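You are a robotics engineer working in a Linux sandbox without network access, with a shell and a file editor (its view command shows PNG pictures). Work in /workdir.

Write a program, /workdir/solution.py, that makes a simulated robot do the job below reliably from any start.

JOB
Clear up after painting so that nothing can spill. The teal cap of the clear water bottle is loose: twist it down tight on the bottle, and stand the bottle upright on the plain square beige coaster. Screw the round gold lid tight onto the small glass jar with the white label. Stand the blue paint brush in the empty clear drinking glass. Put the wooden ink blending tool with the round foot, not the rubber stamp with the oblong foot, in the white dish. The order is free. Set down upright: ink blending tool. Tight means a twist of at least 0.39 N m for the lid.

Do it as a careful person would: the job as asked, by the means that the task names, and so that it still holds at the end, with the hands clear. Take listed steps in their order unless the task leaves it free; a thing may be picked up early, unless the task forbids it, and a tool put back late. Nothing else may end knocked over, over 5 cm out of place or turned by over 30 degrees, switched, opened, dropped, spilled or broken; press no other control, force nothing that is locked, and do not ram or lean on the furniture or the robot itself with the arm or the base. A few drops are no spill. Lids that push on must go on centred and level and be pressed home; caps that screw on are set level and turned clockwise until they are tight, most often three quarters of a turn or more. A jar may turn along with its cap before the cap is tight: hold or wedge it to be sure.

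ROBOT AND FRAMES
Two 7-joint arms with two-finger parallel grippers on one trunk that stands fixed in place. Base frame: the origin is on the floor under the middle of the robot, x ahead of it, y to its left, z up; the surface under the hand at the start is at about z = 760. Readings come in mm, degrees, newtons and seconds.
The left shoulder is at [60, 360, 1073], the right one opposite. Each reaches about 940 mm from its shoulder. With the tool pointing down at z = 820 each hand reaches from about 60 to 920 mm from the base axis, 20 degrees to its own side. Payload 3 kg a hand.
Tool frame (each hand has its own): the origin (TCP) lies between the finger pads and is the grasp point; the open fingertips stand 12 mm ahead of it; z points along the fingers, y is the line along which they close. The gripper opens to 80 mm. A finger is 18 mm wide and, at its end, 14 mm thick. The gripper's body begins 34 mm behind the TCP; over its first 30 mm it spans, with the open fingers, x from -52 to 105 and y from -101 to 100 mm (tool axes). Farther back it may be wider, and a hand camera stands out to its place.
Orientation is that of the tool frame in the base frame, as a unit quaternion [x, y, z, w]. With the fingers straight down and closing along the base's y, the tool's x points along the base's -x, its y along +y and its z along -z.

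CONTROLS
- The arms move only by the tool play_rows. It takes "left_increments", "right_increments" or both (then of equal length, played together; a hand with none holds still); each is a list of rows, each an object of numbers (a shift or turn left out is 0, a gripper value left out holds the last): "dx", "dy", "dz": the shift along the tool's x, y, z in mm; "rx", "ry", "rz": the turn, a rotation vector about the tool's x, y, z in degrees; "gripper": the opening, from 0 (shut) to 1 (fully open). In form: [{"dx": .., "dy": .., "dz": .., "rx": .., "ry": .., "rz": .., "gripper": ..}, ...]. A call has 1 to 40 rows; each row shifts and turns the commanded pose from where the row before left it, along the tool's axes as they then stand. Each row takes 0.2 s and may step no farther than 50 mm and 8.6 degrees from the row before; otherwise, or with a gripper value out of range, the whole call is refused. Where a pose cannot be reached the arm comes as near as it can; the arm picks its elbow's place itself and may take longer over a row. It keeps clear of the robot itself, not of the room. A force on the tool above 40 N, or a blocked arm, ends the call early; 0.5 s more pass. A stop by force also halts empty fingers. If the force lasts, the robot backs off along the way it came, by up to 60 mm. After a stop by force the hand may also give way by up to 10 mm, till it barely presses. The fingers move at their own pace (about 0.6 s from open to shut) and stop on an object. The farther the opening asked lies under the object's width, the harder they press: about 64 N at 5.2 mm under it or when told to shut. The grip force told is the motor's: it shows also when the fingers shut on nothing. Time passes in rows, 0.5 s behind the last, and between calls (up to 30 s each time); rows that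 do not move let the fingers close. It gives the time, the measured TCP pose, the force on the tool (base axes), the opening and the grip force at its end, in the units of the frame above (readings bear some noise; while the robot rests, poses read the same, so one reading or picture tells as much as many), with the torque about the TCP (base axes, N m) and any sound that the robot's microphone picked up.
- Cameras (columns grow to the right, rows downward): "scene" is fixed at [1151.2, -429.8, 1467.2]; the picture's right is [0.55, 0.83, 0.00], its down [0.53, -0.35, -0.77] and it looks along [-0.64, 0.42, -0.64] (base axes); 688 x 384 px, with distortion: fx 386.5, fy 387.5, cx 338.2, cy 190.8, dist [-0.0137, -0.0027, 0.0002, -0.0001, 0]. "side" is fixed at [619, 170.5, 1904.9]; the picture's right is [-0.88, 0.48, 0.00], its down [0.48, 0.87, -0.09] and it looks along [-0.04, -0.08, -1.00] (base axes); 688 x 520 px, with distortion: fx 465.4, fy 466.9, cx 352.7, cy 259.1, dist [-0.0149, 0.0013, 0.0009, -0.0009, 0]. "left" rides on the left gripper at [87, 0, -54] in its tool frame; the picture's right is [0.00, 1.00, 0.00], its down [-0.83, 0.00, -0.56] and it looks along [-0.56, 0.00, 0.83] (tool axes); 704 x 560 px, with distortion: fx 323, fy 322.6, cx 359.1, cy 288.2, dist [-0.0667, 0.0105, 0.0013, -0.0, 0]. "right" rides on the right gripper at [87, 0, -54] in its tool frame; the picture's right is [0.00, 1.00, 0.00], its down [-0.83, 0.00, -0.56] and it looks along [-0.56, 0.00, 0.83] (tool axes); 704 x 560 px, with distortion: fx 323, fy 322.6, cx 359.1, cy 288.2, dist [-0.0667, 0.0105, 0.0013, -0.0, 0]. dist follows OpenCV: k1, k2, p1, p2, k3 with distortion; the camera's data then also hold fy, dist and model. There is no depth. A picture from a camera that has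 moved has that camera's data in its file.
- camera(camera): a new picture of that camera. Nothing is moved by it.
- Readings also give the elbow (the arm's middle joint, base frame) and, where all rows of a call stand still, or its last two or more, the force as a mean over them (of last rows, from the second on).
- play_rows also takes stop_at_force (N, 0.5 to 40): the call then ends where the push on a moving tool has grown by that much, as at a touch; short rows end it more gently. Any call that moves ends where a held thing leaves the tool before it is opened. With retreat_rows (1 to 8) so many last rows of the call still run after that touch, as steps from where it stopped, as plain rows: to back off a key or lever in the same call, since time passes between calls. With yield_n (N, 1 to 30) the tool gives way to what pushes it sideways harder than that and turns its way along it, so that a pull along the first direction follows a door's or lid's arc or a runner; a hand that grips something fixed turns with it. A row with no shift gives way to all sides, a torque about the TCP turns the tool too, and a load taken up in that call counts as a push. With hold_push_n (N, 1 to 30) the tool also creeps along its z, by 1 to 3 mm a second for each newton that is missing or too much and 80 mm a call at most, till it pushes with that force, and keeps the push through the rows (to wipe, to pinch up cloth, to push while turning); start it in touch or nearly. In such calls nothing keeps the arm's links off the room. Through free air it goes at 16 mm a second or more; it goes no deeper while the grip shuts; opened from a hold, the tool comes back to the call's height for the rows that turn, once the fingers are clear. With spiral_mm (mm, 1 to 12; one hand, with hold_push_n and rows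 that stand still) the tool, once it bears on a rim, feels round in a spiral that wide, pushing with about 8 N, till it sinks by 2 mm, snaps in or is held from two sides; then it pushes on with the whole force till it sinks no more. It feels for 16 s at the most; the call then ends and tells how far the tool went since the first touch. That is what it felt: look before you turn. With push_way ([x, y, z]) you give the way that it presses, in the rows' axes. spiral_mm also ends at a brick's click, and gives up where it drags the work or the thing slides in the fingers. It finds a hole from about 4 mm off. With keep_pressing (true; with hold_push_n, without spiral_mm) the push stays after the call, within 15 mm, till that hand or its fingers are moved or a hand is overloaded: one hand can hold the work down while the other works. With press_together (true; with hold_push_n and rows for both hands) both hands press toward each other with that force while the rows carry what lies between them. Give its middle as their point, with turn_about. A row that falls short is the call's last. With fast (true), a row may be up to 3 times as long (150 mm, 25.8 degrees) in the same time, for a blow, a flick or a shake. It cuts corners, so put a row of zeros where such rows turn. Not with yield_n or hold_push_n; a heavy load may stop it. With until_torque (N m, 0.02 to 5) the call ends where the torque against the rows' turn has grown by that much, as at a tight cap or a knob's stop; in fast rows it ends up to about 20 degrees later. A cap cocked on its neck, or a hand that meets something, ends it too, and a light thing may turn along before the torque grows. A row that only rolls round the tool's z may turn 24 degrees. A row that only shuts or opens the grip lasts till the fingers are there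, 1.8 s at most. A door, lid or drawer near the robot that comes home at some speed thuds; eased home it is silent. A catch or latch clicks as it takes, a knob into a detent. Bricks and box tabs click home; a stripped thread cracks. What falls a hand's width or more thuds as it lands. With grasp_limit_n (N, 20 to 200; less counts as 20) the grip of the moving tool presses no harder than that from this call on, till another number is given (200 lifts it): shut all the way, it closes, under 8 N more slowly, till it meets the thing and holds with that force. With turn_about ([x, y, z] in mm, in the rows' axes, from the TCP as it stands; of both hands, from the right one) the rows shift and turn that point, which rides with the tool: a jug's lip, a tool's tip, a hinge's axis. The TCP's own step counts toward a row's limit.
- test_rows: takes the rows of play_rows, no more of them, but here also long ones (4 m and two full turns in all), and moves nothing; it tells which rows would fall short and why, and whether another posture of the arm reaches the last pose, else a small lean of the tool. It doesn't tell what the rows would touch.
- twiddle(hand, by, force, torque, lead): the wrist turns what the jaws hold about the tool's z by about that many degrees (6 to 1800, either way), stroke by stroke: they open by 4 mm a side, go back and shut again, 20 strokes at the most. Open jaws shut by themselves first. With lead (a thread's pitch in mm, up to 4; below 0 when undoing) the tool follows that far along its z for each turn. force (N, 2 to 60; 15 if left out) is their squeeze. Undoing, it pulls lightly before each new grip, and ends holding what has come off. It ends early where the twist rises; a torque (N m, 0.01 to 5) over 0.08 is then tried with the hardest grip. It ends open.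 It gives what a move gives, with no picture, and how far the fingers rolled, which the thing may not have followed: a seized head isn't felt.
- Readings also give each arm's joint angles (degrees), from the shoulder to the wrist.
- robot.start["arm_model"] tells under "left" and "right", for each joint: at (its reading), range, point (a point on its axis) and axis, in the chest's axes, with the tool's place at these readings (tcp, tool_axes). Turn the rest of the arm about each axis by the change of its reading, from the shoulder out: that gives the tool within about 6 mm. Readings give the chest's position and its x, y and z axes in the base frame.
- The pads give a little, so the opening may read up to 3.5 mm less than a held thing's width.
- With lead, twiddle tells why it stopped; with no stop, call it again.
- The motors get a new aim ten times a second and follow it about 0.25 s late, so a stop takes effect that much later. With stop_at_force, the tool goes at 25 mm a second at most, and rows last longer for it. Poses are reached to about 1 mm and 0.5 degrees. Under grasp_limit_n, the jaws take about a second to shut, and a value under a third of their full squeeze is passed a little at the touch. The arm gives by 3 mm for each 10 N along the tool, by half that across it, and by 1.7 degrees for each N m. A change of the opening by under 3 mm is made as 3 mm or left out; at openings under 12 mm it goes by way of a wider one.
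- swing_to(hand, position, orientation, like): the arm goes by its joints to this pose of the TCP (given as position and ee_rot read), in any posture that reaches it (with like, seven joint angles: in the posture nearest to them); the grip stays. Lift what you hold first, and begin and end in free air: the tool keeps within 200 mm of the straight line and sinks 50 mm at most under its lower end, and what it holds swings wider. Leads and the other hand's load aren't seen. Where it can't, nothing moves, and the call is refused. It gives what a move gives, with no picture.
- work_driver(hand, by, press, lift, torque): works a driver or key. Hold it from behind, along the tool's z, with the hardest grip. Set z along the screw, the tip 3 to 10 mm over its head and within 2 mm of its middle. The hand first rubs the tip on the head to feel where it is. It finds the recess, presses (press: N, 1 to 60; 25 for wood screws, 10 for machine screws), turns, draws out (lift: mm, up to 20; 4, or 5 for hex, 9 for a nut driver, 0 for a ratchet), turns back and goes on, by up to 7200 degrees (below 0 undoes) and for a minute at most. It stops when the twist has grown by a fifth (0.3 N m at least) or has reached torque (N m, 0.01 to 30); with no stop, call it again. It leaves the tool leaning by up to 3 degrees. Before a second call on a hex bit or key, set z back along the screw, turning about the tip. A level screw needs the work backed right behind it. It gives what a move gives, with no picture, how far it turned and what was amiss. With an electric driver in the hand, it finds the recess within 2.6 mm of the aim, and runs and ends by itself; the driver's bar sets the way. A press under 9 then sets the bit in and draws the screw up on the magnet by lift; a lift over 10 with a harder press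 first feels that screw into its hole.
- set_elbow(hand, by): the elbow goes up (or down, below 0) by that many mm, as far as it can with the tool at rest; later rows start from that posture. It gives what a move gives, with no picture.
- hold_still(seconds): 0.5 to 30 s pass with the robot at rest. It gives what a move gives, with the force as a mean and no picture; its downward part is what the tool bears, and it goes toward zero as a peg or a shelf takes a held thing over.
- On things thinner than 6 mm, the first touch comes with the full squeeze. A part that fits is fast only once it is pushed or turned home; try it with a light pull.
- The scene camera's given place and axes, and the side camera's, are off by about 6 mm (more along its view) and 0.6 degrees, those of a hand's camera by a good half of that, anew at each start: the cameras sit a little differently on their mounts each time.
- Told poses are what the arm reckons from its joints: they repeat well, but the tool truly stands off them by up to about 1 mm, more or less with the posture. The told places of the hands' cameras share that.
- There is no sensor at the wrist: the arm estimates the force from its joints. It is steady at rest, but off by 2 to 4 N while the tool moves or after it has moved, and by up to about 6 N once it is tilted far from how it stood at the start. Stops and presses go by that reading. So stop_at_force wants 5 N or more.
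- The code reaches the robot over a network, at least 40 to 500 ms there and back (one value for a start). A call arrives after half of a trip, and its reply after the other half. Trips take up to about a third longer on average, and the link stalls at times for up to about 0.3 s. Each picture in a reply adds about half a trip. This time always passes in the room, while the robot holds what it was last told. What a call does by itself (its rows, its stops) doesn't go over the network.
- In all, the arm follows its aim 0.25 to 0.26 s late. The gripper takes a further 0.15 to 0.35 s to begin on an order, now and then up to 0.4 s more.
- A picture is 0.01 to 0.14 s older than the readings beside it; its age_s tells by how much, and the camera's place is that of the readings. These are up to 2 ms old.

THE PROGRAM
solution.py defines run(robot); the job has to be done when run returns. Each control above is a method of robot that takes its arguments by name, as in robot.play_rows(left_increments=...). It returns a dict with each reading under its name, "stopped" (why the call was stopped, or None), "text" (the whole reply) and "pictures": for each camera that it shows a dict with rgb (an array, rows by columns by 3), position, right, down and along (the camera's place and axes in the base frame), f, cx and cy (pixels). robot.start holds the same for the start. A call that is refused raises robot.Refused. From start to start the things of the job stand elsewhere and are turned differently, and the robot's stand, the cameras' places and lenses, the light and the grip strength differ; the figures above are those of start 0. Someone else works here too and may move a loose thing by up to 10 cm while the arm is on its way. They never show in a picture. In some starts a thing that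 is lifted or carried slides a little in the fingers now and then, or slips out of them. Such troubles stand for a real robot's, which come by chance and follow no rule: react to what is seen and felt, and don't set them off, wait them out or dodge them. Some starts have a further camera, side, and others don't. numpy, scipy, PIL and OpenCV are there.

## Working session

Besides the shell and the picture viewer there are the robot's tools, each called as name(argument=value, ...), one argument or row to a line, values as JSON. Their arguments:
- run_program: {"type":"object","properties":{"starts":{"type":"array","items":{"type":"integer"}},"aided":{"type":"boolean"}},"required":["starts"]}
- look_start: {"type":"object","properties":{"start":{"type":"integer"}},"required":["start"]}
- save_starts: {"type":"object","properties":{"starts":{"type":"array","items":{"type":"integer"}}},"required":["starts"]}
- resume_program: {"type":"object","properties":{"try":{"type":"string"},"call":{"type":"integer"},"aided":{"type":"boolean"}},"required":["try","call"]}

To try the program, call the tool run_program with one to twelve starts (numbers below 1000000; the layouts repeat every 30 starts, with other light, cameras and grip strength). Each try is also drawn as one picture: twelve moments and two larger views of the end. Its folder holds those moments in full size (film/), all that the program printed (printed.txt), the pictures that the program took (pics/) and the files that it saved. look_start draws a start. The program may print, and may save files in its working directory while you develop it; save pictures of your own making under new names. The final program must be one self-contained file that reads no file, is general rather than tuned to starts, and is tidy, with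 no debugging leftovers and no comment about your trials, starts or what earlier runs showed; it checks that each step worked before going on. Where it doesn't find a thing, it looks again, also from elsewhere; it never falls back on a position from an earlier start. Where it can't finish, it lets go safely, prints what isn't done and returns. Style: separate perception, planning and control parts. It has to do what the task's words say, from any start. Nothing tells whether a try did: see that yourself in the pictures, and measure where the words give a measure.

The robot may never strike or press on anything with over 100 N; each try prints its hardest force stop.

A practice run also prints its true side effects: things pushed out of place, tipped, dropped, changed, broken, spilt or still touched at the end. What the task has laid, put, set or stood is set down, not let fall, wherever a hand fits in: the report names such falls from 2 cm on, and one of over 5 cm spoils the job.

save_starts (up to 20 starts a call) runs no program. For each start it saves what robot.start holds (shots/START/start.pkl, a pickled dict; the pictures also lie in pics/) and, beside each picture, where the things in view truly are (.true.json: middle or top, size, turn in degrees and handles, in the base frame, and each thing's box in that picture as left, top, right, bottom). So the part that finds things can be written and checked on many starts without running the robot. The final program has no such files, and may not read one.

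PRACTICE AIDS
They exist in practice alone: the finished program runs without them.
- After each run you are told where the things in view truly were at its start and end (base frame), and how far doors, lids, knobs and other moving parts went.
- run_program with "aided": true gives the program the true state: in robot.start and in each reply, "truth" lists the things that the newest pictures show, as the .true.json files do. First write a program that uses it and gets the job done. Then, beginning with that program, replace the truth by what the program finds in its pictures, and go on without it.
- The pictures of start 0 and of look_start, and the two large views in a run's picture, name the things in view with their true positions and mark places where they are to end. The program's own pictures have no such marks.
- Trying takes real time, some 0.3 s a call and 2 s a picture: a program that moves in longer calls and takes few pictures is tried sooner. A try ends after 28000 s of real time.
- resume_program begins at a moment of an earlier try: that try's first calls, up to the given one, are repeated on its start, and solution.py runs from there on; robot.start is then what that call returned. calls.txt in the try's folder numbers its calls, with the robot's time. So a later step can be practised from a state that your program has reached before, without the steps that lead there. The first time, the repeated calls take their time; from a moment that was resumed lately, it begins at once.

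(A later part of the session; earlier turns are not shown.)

```bash
cd /workdir && cat src/c_planning.py
```

```text
# ======================================================================================
# Planning
#
# A pose of a hand is (x, y, z, turn, lean). The hand's camera stands out toward the
# heading `turn`; the fingers point down, swung by `lean` toward that heading.
# ======================================================================================

SAFE_Z = 1010.0
HOVER = 62.0
GOOD_GAP = 22.0
LEAST_GAP = 4.0


def tool_axes(poses):
    """Rotation matrices whose columns are the tool's x, y and z."""
    poses = np.asarray(poses, float)
    side, lean = heading(poses[..., 3]), np.radians(poses[..., 4:5])
    x, z = np.cos(lean) * side + np.sin(lean) * UP, np.sin(lean) * side - np.cos(lean) * UP
    return np.stack([x, np.cross(z, x), z], -1)


def shifted(poses, by=(0.0, 0.0, 0.0), turn=0.0, lean=0.0):
    poses = np.array(poses, float)
    poses[..., :3] += by
    poses[..., 3] += turn
    poses[..., 4] += lean
    return poses


def at_height(poses, z):
    poses = np.array(poses, float)
    poses[..., 2] = z
    return poses


def safe_height(pose):
    """How high the TCP has to be for a hand of this lean to pass over everything."""
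    return SAFE_Z + abs(pose[4]) / 2


def backed_off(poses, distance):
    return shifted(poses, -distance * tool_axes(poses)[..., 2])


class Arm:
    """Kinematics of one arm, from the robot's own description."""

    def __init__(self, model, chest, chest_axes):
        chest, chest_axes = np.array(chest, float), np.array(chest_axes, float)
        self.rest = np.radians(model["at"])
        self.limits = np.radians(model["range"])
        self.points = chest + np.array(model["point"]) @ chest_axes
        self.axes = unit(np.array(model["axis"]) @ chest_axes)
        self.tcp = chest + np.array(model["tcp"]) @ chest_axes
        self.tool = (np.array(model["tool_axes"]) @ chest_axes).T
        self.rest_pose = np.array([*self.tcp, np.degrees(np.arctan2(self.tool[1, 0], self.tool[0, 0])) % 360, 0])

    def forward(self, joints):
        """Joint points, joint axes, TCP and tool axes for each row of joint angles (radians)."""
        turn, shift = np.tile(np.eye(3), (len(joints), 1, 1)), np.zeros((len(joints), 3))
        points, axes = [], []
        for point, axis, angle in zip(self.points, self.axes, (joints - self.rest).T):
            points.append(turn @ point + shift)
            axes.append(turn @ axis)
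            cross = np.cross(np.eye(3), axis)
            turn = turn @ (np.eye(3) + np.sin(angle)[:, None, None] * cross
                           + (1 - np.cos(angle))[:, None, None] * (cross @ cross))
            shift = points[-1] - turn @ point
        return np.stack(points, 1), np.stack(axes, 1), turn @ self.tcp + shift, turn @ self.tool

    def solve(self, poses):
        """Joint angles on going from rest to each pose, and whether it is reached with ease."""
        joints = np.tile(self.rest, (len(poses), 1))
        for share in (*np.linspace(0.1, 1, 10), 1, 1, 1, 1):
            aim = self.rest_pose + share * (poses - self.rest_pose)
            points, axes, tcp, tool = self.forward(joints)
            twist = np.cross(tool, tool_axes(aim), axis=1).sum(2) / 2
            error = np.hstack([(aim[:, :3] - tcp) / 400, twist])
            rates = np.concatenate([np.cross(axes, tcp[:, None] - points) / 400, axes], 2)
            step = rates @ np.linalg.solve(rates.transpose(0, 2, 1) @ rates + 1e-3 * np.eye(6), error[..., None])
            joints = joints + step[..., 0].clip(-0.6, 0.6)
        room = np.minimum(joints - self.limits[:, 0], self.limits[:, 1] - joints).min(1)
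        stretch = np.linalg.norm(points[:, 4] - points[:, 0], axis=1)
        return joints, (np.linalg.norm(error, axis=1) < 0.004) & (room > np.radians(3)) & (stretch < 703)


# Things as upright prisms: half length, half width, rounding, height.
SOLIDS = {
    "bottle": ((0, 0, 28, 127), (0, 0, 22, 142), (0, 0, 16, 178)),
    "lid": ((0, 0, 23.5, 15),),
    "jar": ((0, 0, 28, 66), (0, 0, 24, 88)),
    "closed jar": ((0, 0, 28, 66), (0, 0, 24, 94)),
    "tool": ((0, 0, 17, 27), (0, 0, 11, 77)),
    "stamp": ((26, 16, 0, 20), (0, 0, 15, 64)),
    "glass": ((0, 0, 36, 100),),
    "coaster": ((45, 45, 0, 4),),
    "dish": ((55, 37.5, 10, 32),),
    "brush": ((96, 0, 4.5, 9),),
    "standing brush": ((0, 0, 80, 205),),
    "fallen tool": ((22, 0, 17, 35),),
    "fallen bottle": ((62, 0, 28, 56),),
}
BULKY_HEIGHT, COVERED_HEIGHT = 32.0, 65.0
LID_DEPTH, HOOK_LEAN = 8.5, 12.0
SUPPORT = {"coaster": 4.0, "dish": 7.0, "glass": 9.0, "jar": 79.5}

# How a thing is taken from above: TCP over its foot, its width there, the opening
# to come with, the squeeze, the leans that may be used, and the radius of its foot.
Grip = namedtuple("Grip", "height width opening force leans foot")
GRIPS = {
    "bottle": Grip(168.0, 32.0, 56.0, 60.0, (0, -15, 15, -30, 30), 28.0),
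    "lid": Grip(15.5, 47.0, 66.0, 45.0, (0,), 23.5),
    "closed jar": Grip(90.0, 47.0, 66.0, 50.0, (0, -15, 15, -30, 30), 28.0),
    "tool": Grip(58.0, 21.0, 46.0, 30.0, (0, -15, 15, -30, 30), 17.0),
    "brush": Grip(0.0, 8.0, 28.0, 30.0, (0, 15, 28), 4.5),
    "fallen tool": Grip(0.0, 21.0, 40.0, 45.0, (15, 28, 45, 58), 17.0),
    "fallen bottle": Grip(31.0, 56.0, 80.0, 60.0, (7,), 28.0),
}


def balls(xs, ys, zs, radius):
    return combinations(xs, ys, zs, (radius,))


CAMERA, CAMERA_WAY = (87.0, 0.0, -54.0), (-0.56, 0.0, 0.83)

# The hand as balls (x, y, z, radius) in the tool frame.
HAND_BALLS = np.vstack([
    balls((-9, 9), np.linspace(-92, 92, 12), (-44,), 10), balls((0,), np.linspace(-80, 80, 9), (-62, -84), 24),
    balls((-47,), (-10, 10), (-51, -75), 8), balls((-38,), (0,), (-63,), 17),
    balls((93,), (0,), (-67,), 22), balls((45, 62), (0,), (-86,), 10),
    balls((0,), (0,), (-137,), 49), balls((0,), (-78, 78), (-125,), 22)])


def finger_balls(opening):
    sides = np.array([-1, 1])
    return np.vstack([balls((-4, 4), sides * (opening / 2 + 7), (5,), 8),
                      balls((0,), sides * (opening / 2 + 9), (-8,), 10),
                      balls((0,), sides * (opening / 2 + 15), (-24,), 13)])


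def outside(points, sighting, solid):
    """Level distance of points from a thing's prism."""
    own = (points[..., :2] - sighting[:2]) @ heading([sighting.yaw, sighting.yaw + 90])[:, :2].T
    return np.linalg.norm(np.maximum(np.abs(own) - solid[:2], 0), axis=-1) - solid[2]


def merits_of(gaps, costs):
    return np.where(gaps >= LEAST_GAP, np.minimum(gaps, GOOD_GAP) - costs, -np.inf)


def best_of(poses, gaps, costs):
    """The pose with the most room for the least cost, and its merit."""
    merits = merits_of(gaps, costs)
    return poses[np.argmax(merits)], float(merits.max())


def best_plan(options):
    """Of options (merit, ...), the rest of the best one, or None."""
    merit, *plan = max(options, key=lambda option: option[0], default=(-np.inf,))
    return plan if np.isfinite(merit) else None


class Scene:
    """What stands where on the table, and how much room that leaves the arms.

    `failures` lists the hands and poses at which a move has gone wrong.
    """

    def __init__(self, arms, failures, things, grid, bare, covered, bulky):
        self.arms, self.failures, self.things = arms, failures, things
        own = np.zeros_like(bare)
        for name, sighting in things.items():
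            own |= outside(grid, sighting, SOLIDS[name][0]) < 14
        table = ndimage.binary_closing(np.maximum.accumulate(bare, axis=0), np.ones((1, 45)))
        self.distances = {name: ndimage.distance_transform_edt(~np.pad(mask, 1, constant_values=True)) * MAP_CELL
                          for name, mask in (("taken", ~(bare | own & table)), ("covered", covered & ~own),
                                             ("bulky", bulky & ~own))}

    def support(self, name):
        """How high over the table a thing stands."""
        for base in ("coaster", "dish"):
            if base != name and base in self.things:
                if outside(np.array(self.things[name]), self.things[base], SOLIDS[base][0]) <= 0:
                    return SUPPORT[base]
        return 0.0

    def distance_to(self, name, points):
        cells = np.rint((points[..., :2] - (AREA[0][0], AREA[1][0])) / MAP_CELL).astype(int) + 1
        cells = np.clip(cells, 0, np.array(self.distances[name].shape) - 1)
        return self.distances[name][cells[..., 0], cells[..., 1]]

    def room_at(self, points, ignore=()):
        """Radius of bare table around each point."""
        room = self.distance_to("taken", points)
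        for name, sighting in self.things.items():
            if name not in ignore:
                room = np.minimum(room, outside(points, sighting, SOLIDS[name][0]))
        return room

    def free_spots(self, radius, ignore=()):
        spots = level_grid(AREA, 30.0, 0).reshape(-1, 3)
        return spots[self.room_at(spots, ignore) > radius]

    def _body(self, hand, poses, own):
        """Balls of the wrist, the hand and `own` at each pose; which are the wrist's; what is in reach."""
        arm = self.arms[hand]
        joints, reached = arm.solve(poses)
        points, axes, tcp, tool = arm.forward(joints)
        wrist, inward = points[:, 5], -np.sign(arm.points[0, 1] * arm.axes[5, 1])
        to_elbow = unit(points[:, 3] - wrist)
        links = np.stack([tcp - 190 * tool[..., 2], tcp - 240 * tool[..., 2], wrist, wrist + 70 * to_elbow,
                          wrist + 150 * to_elbow, wrist + 85 * inward * axes[:, 5]], 1)
        own = np.vstack([HAND_BALLS, own])
        centres = np.concatenate([links, poses[:, None, :3] + own[:, :3] @ tool_axes(poses).transpose(0, 2, 1)], 1)
        radii = np.tile(np.concatenate([(53, 53, 58, 60, 64, 48), own[:, 3]]), (len(poses), 1))
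        rigid = links.shape[1] + len(HAND_BALLS)
        reached &= (centres[..., 2] - radii)[:, :rigid].min(1) > TABLE + 3
        reached &= (centres[..., 0] + radii).max(1) < AREA[0][1] + 15
        # A wrist that is nearly straight may lie to any side of the hand.
        radii[:, 2:6] += np.interp(np.abs(np.degrees(joints[:, 5:6])), (5, 35), (55, 0))
        return centres, radii, np.arange(radii.shape[1]) < links.shape[1], reached

    def _obstacles(self, centres, of_wrist, ignore):
        """Level distance of the centres from each obstacle, with the obstacle's top."""
        yield self.distance_to("bulky", centres), TABLE + BULKY_HEIGHT
        yield np.where(of_wrist, self.distance_to("covered", centres), np.inf), TABLE + COVERED_HEIGHT
        in_dish = any(self.support(name) == SUPPORT["dish"] for name in ignore if name in self.things)
        for name in self.things.keys() - set(ignore):
            for solid in SOLIDS[name]:
                aside = outside(centres, self.things[name], solid)
                yield np.abs(aside + 1) if in_dish and name == "dish" else aside.clip(0), TABLE + solid[3]

    def gaps(self, hand, poses, opening, ignore=()):
        """Least distance of the arm from any obstacle at each pose; -inf out of reach."""
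        centres, radii, of_wrist, reached = self._body(hand, poses, finger_balls(opening))
        reached &= self.arms[hand].solve(at_height(poses, np.maximum(poses[:, 2], SAFE_Z)))[1]
        least = np.min([(np.hypot(aside, (centres[..., 2] - top).clip(0)) - radii).min(1)
                        for aside, top in self._obstacles(centres, of_wrist, ignore)], 0)
        for failed in (pose for own, pose in self.failures if own == hand):
            alike = (np.abs(poses - failed)[:, [0, 1, 3]] < (50, 50, 25)).all(1)
            least[alike] = np.minimum(least[alike], LEAST_GAP)
        return np.where(reached, least, -np.inf)

    def low_way(self, hand, start, end, name, load_balls):
        """Poses that carry a thing from over `start` to over `end`, no higher than need be.

        Should the thing slip out, it has not far to fall, and the fingertips pass over it.
        """
        margin, count = 18.0, 36
        level = min(start[2], end[2])
        start, end = at_height(start, level), at_height(end, level)
        share = np.linspace(0, 1, count)[:, None]
        detours = np.pad(combinations(*[np.arange(-200, 201, 50)] * 2), ((0, 0), (0, 3)))
        ways = start + share * (end - start) + np.sin(np.pi * share) * detours[:, None]
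        own = np.vstack([finger_balls(GRIPS[name].width), load_balls])
        centres, radii, of_wrist, reached = self._body(hand, ways.reshape(-1, 5), own)
        lows = centres[..., 2] - radii
        lifts = [np.where(aside < radii + margin, top + margin - lows, 0).max(1)
                 for aside, top in self._obstacles(centres, of_wrist, (name,))]
        lift = np.max(lifts + [TABLE + margin - lows.min(1)], 0).reshape(len(ways), count)
        ways[..., 2] += ndimage.maximum_filter1d(lift, 5, axis=1)
        ways[..., 2] = ways[..., 2].clip(TABLE + SOLIDS[name][-1][3] + 15)
        off_table = (self.distance_to("taken", ways) == 0) * 60
        steps = np.linalg.norm(np.gradient(ways[..., :2], axis=1), axis=-1) + 2
        costs = (steps * (25 + ways[..., 2] - level + off_table)).sum(1)
        return ways[np.argmin(costs + 1e7 * (~reached).reshape(len(ways), count).sum(1))]


TURNS = np.arange(-60.0, 421.0, 10.0)


def ring_of_poses(place, height, lean):
    return combinations((place[0],), (place[1],), (TABLE + height,), TURNS, (lean,))


def rated_poses(scene, hand, name, place, support, lean):
    """The poses in which a hand may hold a round thing that stands at a place, and their merits."""
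    poses = ring_of_poses(place, support + GRIPS[name].height, lean)
    gaps = scene.gaps(hand, poses, GRIPS[name].opening, (name,))
    reach = apart(place, scene.arms[hand].points[0])
    return poses, merits_of(gaps, np.abs(TURNS - 180) / 60 + abs(lean) / 10 + reach / 200)


def spin_costs(wanted_turn):
    return np.abs(TURNS - wanted_turn) / 15


def plan_pose(scene, hand, name, place, support, lean, wanted_turn):
    """The best of the rated poses near a turn, and its merit."""
    poses, merits = rated_poses(scene, hand, name, place, support, lean)
    merits = merits - spin_costs(wanted_turn)
    return poses[np.argmax(merits)], float(merits.max())


def plan_transfer(scene, name, place, support=0.0, spin=0.0):
    """The hand and grasp that take a round thing to a place and turn it by about `spin`, or None."""
    options = []
    for hand, lean in itertools.product(HANDS, GRIPS[name].leans):
        grasps, here = rated_poses(scene, hand, name, scene.things[name], scene.support(name), lean)
        there = rated_poses(scene, hand, name, place, support, lean)[1]
        merits = here + (there - spin_costs(TURNS[:, None] + spin)).max(1)
        options.append((merits.max(), hand, grasps[np.argmax(merits)]))
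    return best_plan(options)


def plan_relay(scene, name, radius):
    """A roomy spot that both arms reach, or None."""
    spots = scene.free_spots(radius, (name,))
    for arm in scene.arms.values():
        poses = np.hstack([at_height(spots, TABLE + 60), np.tile((180, 0), (len(spots), 1))])
        spots = spots[arm.solve(poses)[1]]
    return spots[np.argmax(scene.room_at(spots, (name,)))] if len(spots) else None


def plan_view(scene, hand, point, pose, aside=0.0, onward=None):
    """The pose nearest to this one from which the hand's camera looks at a point, or None.

    The point is to lie `aside` of the fingers, and the way to the pose `onward` in reach.
    """
    changes = combinations(*[np.arange(-105, 106, 35)] * 2, (0,), (-50, -25, 0, 25, 50), (-15, 0, 15))
    poses = pose + changes[np.argsort(np.linalg.norm(changes, axis=1))]
    rays = np.einsum("ni,nij->nj", point - poses[:, :3], tool_axes(poses)) - CAMERA
    poses = poses[(unit(rays) @ CAMERA_WAY > 0.88) & (np.abs(rays[:, 1]) >= aside)]
    for share in (0.0,) if onward is None else (0.0, 0.25, 0.5, 0.75):
        poses = poses[scene.arms[hand].solve(poses + share * (onward - poses) if share else poses)[1]]
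    return poses[0] if len(poses) else None


# How far one hand alone runs a cap down. The jar is light and creeps round under it, so it gets less.
ROLLS = {"bottle": 230.0, "lid": 72.0}


def plan_roll(scene, hand, name, place, height):
    """A clockwise roll of an upright hand over a cap, as long as there is room: its first pose and its angle."""
    poses = ring_of_poses(place, height, 0)
    runs, count = ndimage.label(scene.gaps(hand, poses, GRIPS[name].opening, (name, "jar")) > 9)
    if not count:
        return None, 0.0
    run = poses[runs == np.argmax(np.bincount(runs)[1:]) + 1]
    angle = min(float(run[-1, 3] - run[0, 3]), ROLLS[name])
    return shifted(run.mean(0), turn=angle / 2), angle


def plan_cap_roll(scene):
    """The hand that can roll the bottle's cap farthest, its first pose and the angle, or None."""
    options, bottle = [], scene.things["bottle"]
    for hand in HANDS:
        first, angle = plan_roll(scene, hand, "bottle", bottle, scene.support("bottle") + GRIPS["bottle"].height)
        if angle >= 40:
            options.append((angle - apart(bottle, scene.arms[hand].points[0]) / 10, hand, first, angle))
    return best_plan(options)


def plan_lid(scene):
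    """The hand and grasp that take the lid to the jar and can roll it on, or None."""
    options = []
    for hand in HANDS:
        grasps, merits = rated_poses(scene, hand, "lid", scene.things["lid"], scene.support("lid"), 0.0)
        angle = plan_roll(scene, hand, "lid", scene.things["jar"], SUPPORT["jar"] + GRIPS["lid"].height)[1]
        if angle >= 70:
            reach = apart(scene.things["jar"], scene.arms[hand].points[0])
            options.append((merits.max() + angle / 10 - reach / 100, hand, grasps[np.argmax(merits)]))
    return best_plan(options)


def hooking_way(seat, lean):
    """Poses that tip the held lid, hook its low side over the jar's neck, draw it in and level it again."""
    height, low_side = GRIPS["lid"].height, -np.sign(lean) * heading(seat[3])
    on_rim = shifted(seat, (LID_DEPTH - height) * UP)
    stations = ((4.5, 7.0, 1.0), (4.5, 1.5, 1.0), (-3.5, 1.5, 1.0), (-3.5, -1.0, 1.0), (-2.5, -3.0, 0.3), (0, -4.0, 0))
    return backed_off([shifted(on_rim, aside * low_side + over * UP, lean=share * lean)
                       for aside, over, share in stations], height)


def plan_hooking(scene, hand, seat):
    """The ways to hook the lid on: the roomier one, then the other if there is room for it."""
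    ways = [hooking_way(seat, lean) for lean in (HOOK_LEAN, -HOOK_LEAN)]
    gaps = [min(scene.gaps(hand, way, GRIPS["lid"].width, ("lid", "jar")).min(), GOOD_GAP) for way in ways]
    ways = ways if gaps[0] >= gaps[1] else ways[::-1]
    return ways if min(gaps) >= LEAST_GAP else ways[:1]


# One hand holds the vessel from the side, its camera up. The other leans away from that
# camera and twists the cap between the turns `first` and `last`.
Hold = namedtuple("Hold", "holder pose first last merit")
HOLD_HEIGHTS = {"closed jar": (54.0,), "bottle": (75.0, 100.0)}
HOLD_LEAN, TWIST_LEAN, HOLD_SHORT, HOLD_APPROACH = 83.0, -30.0, 3.0, 42.0


def plan_holds(scene, name, places, support=0.0):
    """For each place, the best way to tighten the vessel there (its merit is -inf if there is none)."""
    places = np.asarray(places, float)[:, :2]
    best = [Hold(None, None, 0.0, 0.0, -np.inf)] * len(places)

    def poses_at(height, turns, lean):
        poses = np.zeros((len(places), len(turns), 5))
        poses[..., :2], poses[..., 2:] = places[:, None], combinations((TABLE + support + height,), turns, (lean,))
        return poses

    def gaps(hand, poses, opening):
        return scene.gaps(hand, poses.reshape(-1, 5), opening, (name,)).reshape(poses.shape[:2])

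    for holder, across in (("right", 90.0), ("left", 270.0)):
        turns = across + np.arange(-80, 81, 10)
        twist = gaps(OTHER[holder], poses_at(GRIPS[name].height, turns, TWIST_LEAN), GRIPS[name].opening)
        for height in HOLD_HEIGHTS[name]:
            poses = backed_off(poses_at(height, turns[3:-3], HOLD_LEAN), HOLD_SHORT)
            hold = np.minimum(gaps(holder, poses, 80), gaps(holder, backed_off(poses, HOLD_APPROACH), 80))
            for low, high in ((-3, 3), (-2, 2), (-3, 0), (0, 3)):
                stroke_gaps = [twist[:, 3 + step:len(turns) - 3 + step] for step in range(low, high + 1)]
                costs = np.abs(turns[3:-3] - across) / 15 + (6 - high + low)
                for index, room in enumerate(np.min(stroke_gaps + [hold], 0)):
                    pose, merit = best_of(poses[index], room - 4, costs)
                    if merit > best[index].merit:
                        best[index] = Hold(holder, pose, pose[3] + 10 * high, pose[3] + 10 * low, merit)
    return best


def plan_hold(scene, name):
    """The best way to tighten the vessel where it stands."""
    return plan_holds(scene, name, [scene.things[name][:2]], scene.support(name))[0]


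def plan_workplace(scene, name):
    """The nearest spot to which a vessel can be taken and where both hands have room, or None."""
    spots = scene.free_spots(55.0, (name,))
    distances = np.linalg.norm(spots[:, :2] - scene.things[name][:2], axis=1)
    nearest = np.argsort(distances)[:140]
    merits = np.array([hold.merit for hold in plan_holds(scene, name, spots[nearest])]) - distances[nearest] / 25
    for index in np.argsort(-merits)[:8]:
        if np.isfinite(merits[index]) and plan_transfer(scene, name, spots[nearest[index]]):
            return spots[nearest[index]]
    return None


def lying_grasps(scene, name, offsets, leans):
    """Poses that pinch a lying thing at these offsets along it; a lean over 0 tips the hand toward its top."""
    thing, poses = scene.things[name], []
    for offset, lean, half_turns in itertools.product(offsets, leans, range(-3, 4)):
        tip = 12 * np.cos(np.radians(lean)) + 8.5 * np.sin(np.radians(lean))
        height = TABLE + scene.support(name) + max(tip + 1.8, GRIPS[name].height)
        place = (thing.x, thing.y, height) + offset * heading(thing.yaw)
        poses.append((*place, thing.yaw % 360 + 180 * half_turns, lean if half_turns % 2 else -lean))
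    return np.array([pose for pose in poses if TURNS[0] <= pose[3] <= TURNS[-1]])


def axis_in_hand(scene, name, grasp):
    """The axis of a lying thing in the frame of the tool that takes it."""
    thing, (foot, way) = scene.things[name], LYING[name]
    foot, above = placed(np.array([foot, foot + way]), np.array([thing[:3]]))[0] + scene.support(name) * UP
    return Axis((foot - grasp[:3]) @ tool_axes(grasp), (above - foot) @ tool_axes(grasp))


def standing_poses(place, support, held, slant=0.0):
    """The poses that put the foot of a held axis on a place, slanting away from the hand."""
    lean = np.degrees(np.arctan2(held.way[0], -held.way[2]))
    poses = ring_of_poses(place, support, lean - np.sign(lean) * slant)
    return shifted(poses, -tool_axes(poses) @ held.foot)


def plan_righting(scene, name):
    """A hand, a grasp and a pose that stand a fallen thing up on a bare spot, or None."""
    thing, grip, options = scene.things[name], GRIPS[name], []
    grasps = lying_grasps(scene, name, (21,) if name == "fallen tool" else (0,), grip.leans)
    spots = sorted(scene.free_spots(48.0, (name,)), key=lambda spot: apart(spot, thing))[:60:3]
    for hand in HANDS if spots else ():
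        for grasp, gap in zip(grasps, scene.gaps(hand, grasps, grip.opening, (name,))):
            if gap >= LEAST_GAP:
                poses = np.vstack([standing_poses(spot, 0.0, axis_in_hand(scene, name, grasp)) for spot in spots])
                costs = np.linalg.norm((poses - grasp)[:, [0, 1, 3]], axis=1) / 25
                pose, merit = best_of(poses, scene.gaps(hand, poses, grip.opening, (name,)), costs)
                options.append((merit + min(gap, GOOD_GAP) - abs(abs(grasp[4]) - 35) / 10, hand, grasp, pose))
    return best_plan(options)


BRUSH_SLANT, OVER_GLASS = 17.0, 185.0


def plan_standing(scene, hand, held):
    """The pose that stands the held brush in the glass, and its merit."""
    poses = standing_poses(scene.things["glass"], SUPPORT["glass"], held, BRUSH_SLANT)
    poses = shifted(poses, -13 * np.sign(held.way[0]) * heading(poses[:, 3]))
    gaps = np.minimum(*[scene.gaps(hand, option, 50.0, ("brush",)) for option in (poses, backed_off(poses, 30))])
    gaps[~scene.arms[hand].solve(shifted(poses, OVER_GLASS * UP))[1]] = -np.inf
    middle = poses[np.isfinite(gaps), 3].mean() if np.isfinite(gaps).any() else 0.0
    return best_of(poses, gaps, np.abs(poses[:, 3] - middle) / 40)


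def plan_glass_view(scene, hand, held):
    """A pose from which the hand looks past the brush that it holds at the glass, or None."""
    standing, merit = plan_standing(scene, hand, held)
    rim = np.array([*scene.things["glass"][:2], TABLE + SOLIDS["glass"][0][3]])
    over = shifted(standing, OVER_GLASS * UP)
    return plan_view(scene, hand, rim, np.append(over[:4], 20.0), 70.0, over) if np.isfinite(merit) else None


def plan_brush(scene):
    """The hand and grasp that take the brush to the glass, or None."""
    options = []
    brush = scene.things["brush"]
    grasps = lying_grasps(scene, "brush", (25, 40, 62), GRIPS["brush"].leans)
    for hand in HANDS:
        for grasp, gap in zip(grasps, scene.gaps(hand, grasps, GRIPS["brush"].opening, ("brush",))):
            if gap >= LEAST_GAP:
                merit = min(gap, GOOD_GAP) + plan_standing(scene, hand, axis_in_hand(scene, "brush", grasp))[1]
                options.append((merit - abs(abs(grasp[4]) - 15) / 4 - apart(grasp, brush) / 8, hand, grasp))
    for merit, hand, grasp in sorted(options, key=lambda option: -option[0]):
        if np.isfinite(merit) and plan_glass_view(scene, hand, axis_in_hand(scene, "brush", grasp)) is not None:
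            return hand, grasp
    return None


def plan_brush_relay(scene):
    """A hand, a grasp and a pose that lay the brush where it can be taken to the glass, or None."""
    brush, opening = scene.things["brush"], GRIPS["brush"].opening
    grasps = lying_grasps(scene, "brush", (10, 35, -15, -40, 62, -65), (0,))
    spots = scene.free_spots(35.0, ("brush",))
    lays = np.array([(x, y, yaw) for x, y, _ in spots for yaw in brush.yaw + np.arange(-180, 181, 30)])
    room = scene.room_at(placed(stroke(-100, 100, 0, 9)[0], lays), ("brush",)).min(1)
    costs = np.abs(lays[:, 1]) + np.abs(lays[:, 2] - brush.yaw) / 3 - 2 * room.clip(0, 70)
    lays = lays[room > 22][np.argsort(costs[room > 22])]
    for hand in sorted(HANDS, key=lambda hand: apart(scene.arms[hand].points[0], brush)):
        grasp, merit = best_of(grasps, scene.gaps(hand, grasps, opening, ("brush",)),
                               np.linalg.norm(grasps[:, :2] - brush[:2], axis=1) / 8 + np.abs(grasps[:, 3] - 180) / 60)
        if not np.isfinite(merit) or not len(lays):
            continue
        poses = np.tile(grasp, (len(lays), 1))
        poses[:, :2] = lays[:, :2] + (grasp[:2] - brush[:2]) @ heading(brush.yaw)[:2] * heading(lays[:, 2])[:, :2]
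        poses[:, 3] += lays[:, 2] - brush.yaw
        for index in np.flatnonzero(scene.gaps(hand, poses, opening, ("brush",)) > 15)[:60]:
            trial = copy.copy(scene)
            trial.things = dict(scene.things, brush=Sighting(*lays[index], 1.0))
            if plan_brush(trial):
                return hand, grasp, poses[index]
    return None
```

```bash
cd /workdir && sed -n 1,300p src/d_control.py
```

```text
# ======================================================================================
# Control
# ======================================================================================

# The most that one row may shift (mm) and turn (degrees).
BRISK, STEADY, LADEN, SLOW, CREEP = (45.0, 8.0), (22.0, 6.0), (15.0, 6.0), (5.0, 4.0), (1.5, 3.0)
TOUCH_N, PRESS_N, FULL_GRIP_N = 7.0, 12.0, 200.0
HOLD_N = {"bottle": 45.0, "closed jar": 60.0}
TIGHT_NM, FIRM_NM = 0.8, 0.52
SAME_PLACE = 12.0
MOST_ATTEMPTS, MOST_STEPS = 6, 40

PARK = {"left": (330, 600, 1120, 180, 0), "right": (330, -600, 1120, 180, 0)}
VIEWPOINTS = [{"right": (630, y, 1125, 180, 15), "left": (630, y + 500, 1125, 180, 15)} for y in (-380, -210, -40)]
MORE_VIEWPOINTS = [{"right": (x, y, 1060, 180, 5), "left": (x, y + 560, 1060, 180, 5)}
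                   for y in (-450, -250, -50) for x in (540, 700)]


class Trouble(Exception):
    """A step has not worked, so the table has to be looked at anew."""


def required(plan, complaint):
    if plan is None:
        raise Trouble(complaint)
    return plan


class Hands:
    """The robot's controls and readings, in terms of poses."""

    def __init__(self, robot):
        self.robot, self.readings = robot, dict(robot.start)
        self.turns, self.failures = dict.fromkeys(HANDS, 180.0), []

    def axes(self, hand):
        return Rotation.from_quat(self.readings[f"{hand}_ee_rot"]).as_matrix()

    def pose(self, hand):
        axes = self.axes(hand)
        turn, lean = np.degrees([np.arctan2(axes[0, 1], -axes[1, 1]), np.arctan2(axes[2, 0], -axes[2, 2])])
        turn += 360 * round((self.turns[hand] - turn) / 360)
        return np.array([*self.readings[f"{hand}_position"], turn, lean])

    def opening(self, hand):
        return self.readings[f"{hand}_opening"]

    def twist(self, hand):
        """The clockwise torque that this hand puts on what the other one holds."""
        return (self.readings[f"{hand}_wrist_torque"][2] - self.readings[f"{OTHER[hand]}_wrist_torque"][2]) / 2

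    def view(self, hand):
        self.readings.update(self.robot.camera(camera=hand))
        return View(hand, self.readings["pictures"][hand], self.pose(hand)[:3], self.axes(hand), self.opening(hand))

    def play(self, rows, **options):
        """Play each hand's rows; tells why they were stopped, or None."""
        try:
            self.readings.update(self.robot.play_rows(
                **{f"{hand}_increments": own for hand, own in rows.items()}, **options))
        except self.robot.Refused as refusal:
            raise Trouble(f"a move was refused: {refusal}") from refusal
        return self.readings["stopped"]

    def _rows(self, hand, stations):
        places = np.vstack([self.pose(hand)[:3], stations[:, :3]])
        axes = np.concatenate([[self.axes(hand)], tool_axes(stations)])
        shifts = np.einsum("ni,nij->nj", np.diff(places, axis=0), axes[:-1])
        turns = Rotation.from_matrix(axes[:-1].transpose(0, 2, 1) @ axes[1:]).as_rotvec(degrees=True)
        return [dict(zip(("dx", "dy", "dz", "rx", "ry", "rz"), row)) for row in np.hstack([shifts, turns]).tolist()]

    def follow(self, ways, pace, openings=None, **options):
        """Lead each hand through its poses, easing in and out; tells why it was stopped, or None."""
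        ways = {hand: np.vstack([self.pose(hand), way]) for hand, way in ways.items()}
        marks = {}
        for hand, way in ways.items():
            steps = np.diff(way, axis=0, prepend=way[:1])
            marks[hand] = np.cumsum(np.maximum(np.linalg.norm(steps[:, :3], axis=1) / pace[0],
                                               np.linalg.norm(steps[:, 3:], axis=1) / pace[1]) + 1e-6)
        count = int(max(own[-1] for own in marks.values())) + 3
        speeds = np.minimum(np.arange(1, count + 1), np.arange(count, 0, -1)).clip(0, 3)
        for shares in np.array_split(np.cumsum(speeds) / speeds.sum(), (count + 39) // 40):
            rows = {}
            for hand, way in ways.items():
                stations = np.stack([np.interp(shares * marks[hand][-1], marks[hand], part) for part in way.T], 1)
                rows[hand] = self._rows(hand, stations)
                self.turns[hand] = (stations[0, 3] + stations[-1, 3]) / 2
            for hand, opening in (openings or {}).items():
                rows[hand][0]["gripper"] = opening / 80
            if self.play(rows, **options):
                break
        return self.readings["stopped"]

    def move_all(self, ways, pace=BRISK, openings=None):
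        """Go through free air, and make sure of arriving."""
        for _ in range(2):
            stopped = self.follow(ways, pace, openings)
            ways = {hand: np.atleast_2d(way)[-1] for hand, way in ways.items()}
            missed = [(hand, end) for hand, end in ways.items() if np.abs(self.pose(hand) - end).max() > 6]
            if stopped or not missed:
                break
        self.failures += missed
        if stopped or missed:
            raise Trouble(f"a move was stopped: {stopped}" if stopped else "a pose was not reached")

    def move(self, hand, way, pace=BRISK):
        self.move_all({hand: way}, pace)

    def rise(self, hand, pace=BRISK):
        pose = self.pose(hand)
        if pose[2] < safe_height(pose) - 8:
            self.move(hand, at_height(pose, safe_height(pose)), pace)

    def travel(self, poses, openings):
        """Take empty hands up, across above everything, and straight down to their poses."""
        for hand in poses:
            self.rise(hand)
        over = {hand: at_height(pose, max(pose[2], safe_height(pose))) for hand, pose in poses.items()}
        self.move_all(over, BRISK, openings)
        for hand, pose in poses.items():
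            if pose[2] < over[hand][2]:
                self.approach(hand, pose)

    def straighten(self, hand, joints):
        """Bring the elbow, which wanders as the arm works, back to about these joint angles."""
        with contextlib.suppress(self.robot.Refused):
            self.readings.update(self.robot.swing_to(
                hand=hand, position=self.readings[f"{hand}_position"],
                orientation=self.readings[f"{hand}_ee_rot"], like=np.degrees(joints).tolist()))

    def approach(self, hand, pose, *by_way_of):
        """Go the last stretch to a pose gently, giving up at a touch."""
        for _ in range(4):
            before = self.pose(hand)[:3]
            ahead = [station for station in by_way_of if station[2] < before[2]]
            self.follow({hand: [*ahead, pose]}, SLOW, stop_at_force=TOUCH_N)
            left, gone = (np.linalg.norm(self.pose(hand)[:3] - place) for place in (pose[:3], before))
            if left < 1.8 or gone < 1.5:
                break
        if left > 3.0:
            self.failures.append((hand, pose))
            raise Trouble("something is in the hand's way")

    def feel_down(self, hand, pose):
        """Sink till the hand or its load touches; tells how far above the pose that is."""
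        for _ in range(3):
            before = self.pose(hand)[2]
            touched = self.follow({hand: shifted(pose, -7 * UP)}, CREEP, stop_at_force=TOUCH_N)
            height = self.pose(hand)[2]
            if not touched or height < pose[2] + 2 or before - height < 1:
                break
        return height - pose[2]

    def set_opening(self, hand, opening):
        """Open or narrow the empty hand; a grip is first eased, so that the thing stays where it is."""
        now = self.opening(hand)
        easing = [{"gripper": min(now + 5, 80) / 80}, {}] if self.readings[f"{hand}_grasp_force"] > 5 else []
        if abs(now - opening) > 3:
            self.play({hand: easing + [{"gripper": opening / 80}]})

    def squeeze(self, hand, width, force):
        """Shut the fingers on something that should be this wide."""
        self.play({hand: [{"gripper": 0.0}, {}, {}]}, grasp_limit_n=force)
        if not self.holds(hand, width):
            raise Trouble(f"the fingers shut to {self.opening(hand):.0f} mm instead of {width:.0f}")

    def holds(self, hand, width):
        return -5.0 < self.opening(hand) - width < 3.5


# What a hand carries: its name and width, the pose it was taken at and, in the
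# tool frame, balls that have to keep clear of things and points on its outline.
Load = namedtuple("Load", "name width grasp balls outline")


class Worker:
    """Looks, takes, carries and sets down, and keeps the scene up to date."""

    def __init__(self, robot):
        start = robot.start
        self.hands = Hands(robot)
        self.arms = {hand: Arm(start["arm_model"][hand], start["chest position"], start["chest axes"])
                     for hand in HANDS}
        self.cameras, self.loads, self.scene = {}, {}, None

    def _views_from(self, viewpoints):
        views = {hand: [] for hand in HANDS}
        for poses in viewpoints:
            self.hands.travel(poses, dict.fromkeys(HANDS, 80))
            for hand in HANDS:
                views[hand].append(self.hands.view(hand))
        if not self.cameras:
            self.cameras = {hand: (camera_mount(own), table_colour(own)) for hand, own in views.items()}
        return [view.developed(*self.cameras[hand]) for hand, own in views.items() for view in own]

    def survey(self):
        """Look the table over, and again from elsewhere if a thing is missing."""
        earlier = self.scene.things if self.scene else {}
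        views = self._views_from(VIEWPOINTS)
        things = find_all(views, earlier)
        if missing(things):
            views += self._views_from(MORE_VIEWPOINTS)
            things = find_all(views, earlier)
        self.scene = Scene(self.arms, self.hands.failures, things, *table_map(views))
        for hand, arm in self.arms.items():
            self.hands.straighten(hand, arm.solve(self.hands.pose(hand)[None])[0][0])

    def view(self, hand):
        return self.hands.view(hand).developed(*self.cameras[hand])

    def look_at(self, hand, name, within=20.0):
        """Find a thing anew with this hand's camera; tells how far it is from where it was, or None."""
        view, before = self.view(hand), self.scene.things[name]
        if hand in self.loads:
            view = view.without([view.tcp + self.loads[hand].outline @ view.axes.T])
        now = find(name, [view.over(self.scene.support(name))], before, within)
        if now is None:
            return None
        self.scene.things[name] = now
        return np.array([now.x - before.x, now.y - before.y, 0.0])

    def confirm(self, hand, name):
        """As look_at, for a thing that has to be about where it was."""
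        shift = self.look_at(hand, name)
        if shift is None or np.linalg.norm(shift) > SAME_PLACE:
            raise Trouble(f"the {name} is no longer seen where it was")
        return shift

    def hover(self, hand, name, grasp):
        """Bring the hand over a grasp and look; tells how far the thing is from where it was."""
        self.hands.travel({hand: shifted(grasp, HOVER * UP), OTHER[hand]: PARK[OTHER[hand]]},
                          {hand: max(GRIPS[name].opening, 46)})
        return self.confirm(hand, name)

    def grasp(self, hand, name, grasp):
        """Shut the hand on a round thing from above."""
        grasp = shifted(grasp, self.hover(hand, name, grasp))
        self.hands.approach(hand, grasp, shifted(grasp, 32 * UP))
        self.hands.squeeze(hand, GRIPS[name].width, GRIPS[name].force)

    def take(self, hand, name, grasp):
        self.grasp(hand, name, grasp)
        grip, axes = GRIPS[name], self.hands.axes(hand)
        outline = [circle(radius + 3, level - grip.height, 16)[0]
                   for _, _, radius, top in SOLIDS[name] for level in (-3, top)]
        underside = np.pad(circle(grip.foot, -grip.height, 12)[0] @ axes, ((0, 0), (0, 1)))
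        self.loads[hand] = Load(name, grip.width, self.hands.pose(hand), underside, np.vstack(outline) @ axes)

    def take_lying(self, hand, name, grasp):
        """Pinch a lying thing; gives its axis in the hand."""
        hands, grip, before = self.hands, GRIPS[name], self.scene.things[name]
        self.hover(hand, name, grasp)
        now = self.scene.things[name]
        along = (grasp[:2] - before[:2]) @ heading(before.yaw)[:2]
        turned = (now.yaw - before.yaw + 180) % 360 - 180
        if abs(turned) > 15:
            raise Trouble(f"the {name} has been turned")
        grasp = shifted(grasp, turn=turned)
        grasp[:2] = now[:2] + along * heading(now.yaw)[:2]
        hands.set_opening(hand, grip.opening)
        hands.approach(hand, grasp, shifted(grasp, 40 * UP))
        hands.squeeze(hand, grip.width, grip.force)
        held = axis_in_hand(self.scene, name, hands.pose(hand))
        line = held.foot + np.linspace(0, -2 * LYING[name].foot[0], 21)[:, None] * held.way
        outline = line[:, None] + combinations((0,), (-1, 1), (-1, 1)) * (grip.foot + 4)
        self.loads[hand] = Load(name, grip.width, hands.pose(hand), np.insert(line, 3, grip.foot, axis=1),
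                                outline.reshape(-1, 3))
        return held

    def check_load(self, hand):
        load = self.loads[hand]
        if not self.hands.holds(hand, load.width):
            raise Trouble(f"the {load.name} has slipped")

    def carry(self, hand, pose, end_height=0.0):
        """Carry the load, low over the table, to above a pose."""
        load = self.loads[hand]
        way = self.scene.low_way(hand, self.hands.pose(hand), pose, load.name, load.balls)
        self.hands.move(hand, shifted(self.hands.pose(hand), 12 * UP), SLOW)
        self.check_load(hand)
        if way[0, 2] > self.hands.pose(hand)[2] + 10:
            self.hands.move(hand, way[0], STEADY)
        self.hands.move(hand, [*way, at_height(pose, max(way[-1, 2], pose[2], TABLE + end_height))], LADEN)
        self.check_load(hand)

    def carry_to(self, hand, target, plan, looking_height):
        """Carry the load over a target, following that if it was moved; gives the pose to set it down at."""
        for _ in range(3):
            pose = required(plan(), f"there is no room for the hand at the {target}")
            self.carry(hand, pose, looking_height)
            shift = self.look_at(hand, target)
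            if shift is not None and np.linalg.norm(shift) < SAME_PLACE:
                return shifted(pose, shift)
            if shift is None and self.look_at(hand, target, 125.0) is None:
                self.hands.rise(hand, STEADY)
                required(self.look_at(hand, target, 125.0), f"the {target} is no longer seen")
        raise Trouble(f"the {target} does not stay in its place")

    def lower(self, hand, pose):
        """Lower the load till it touches; tells how far above the pose that is."""
```

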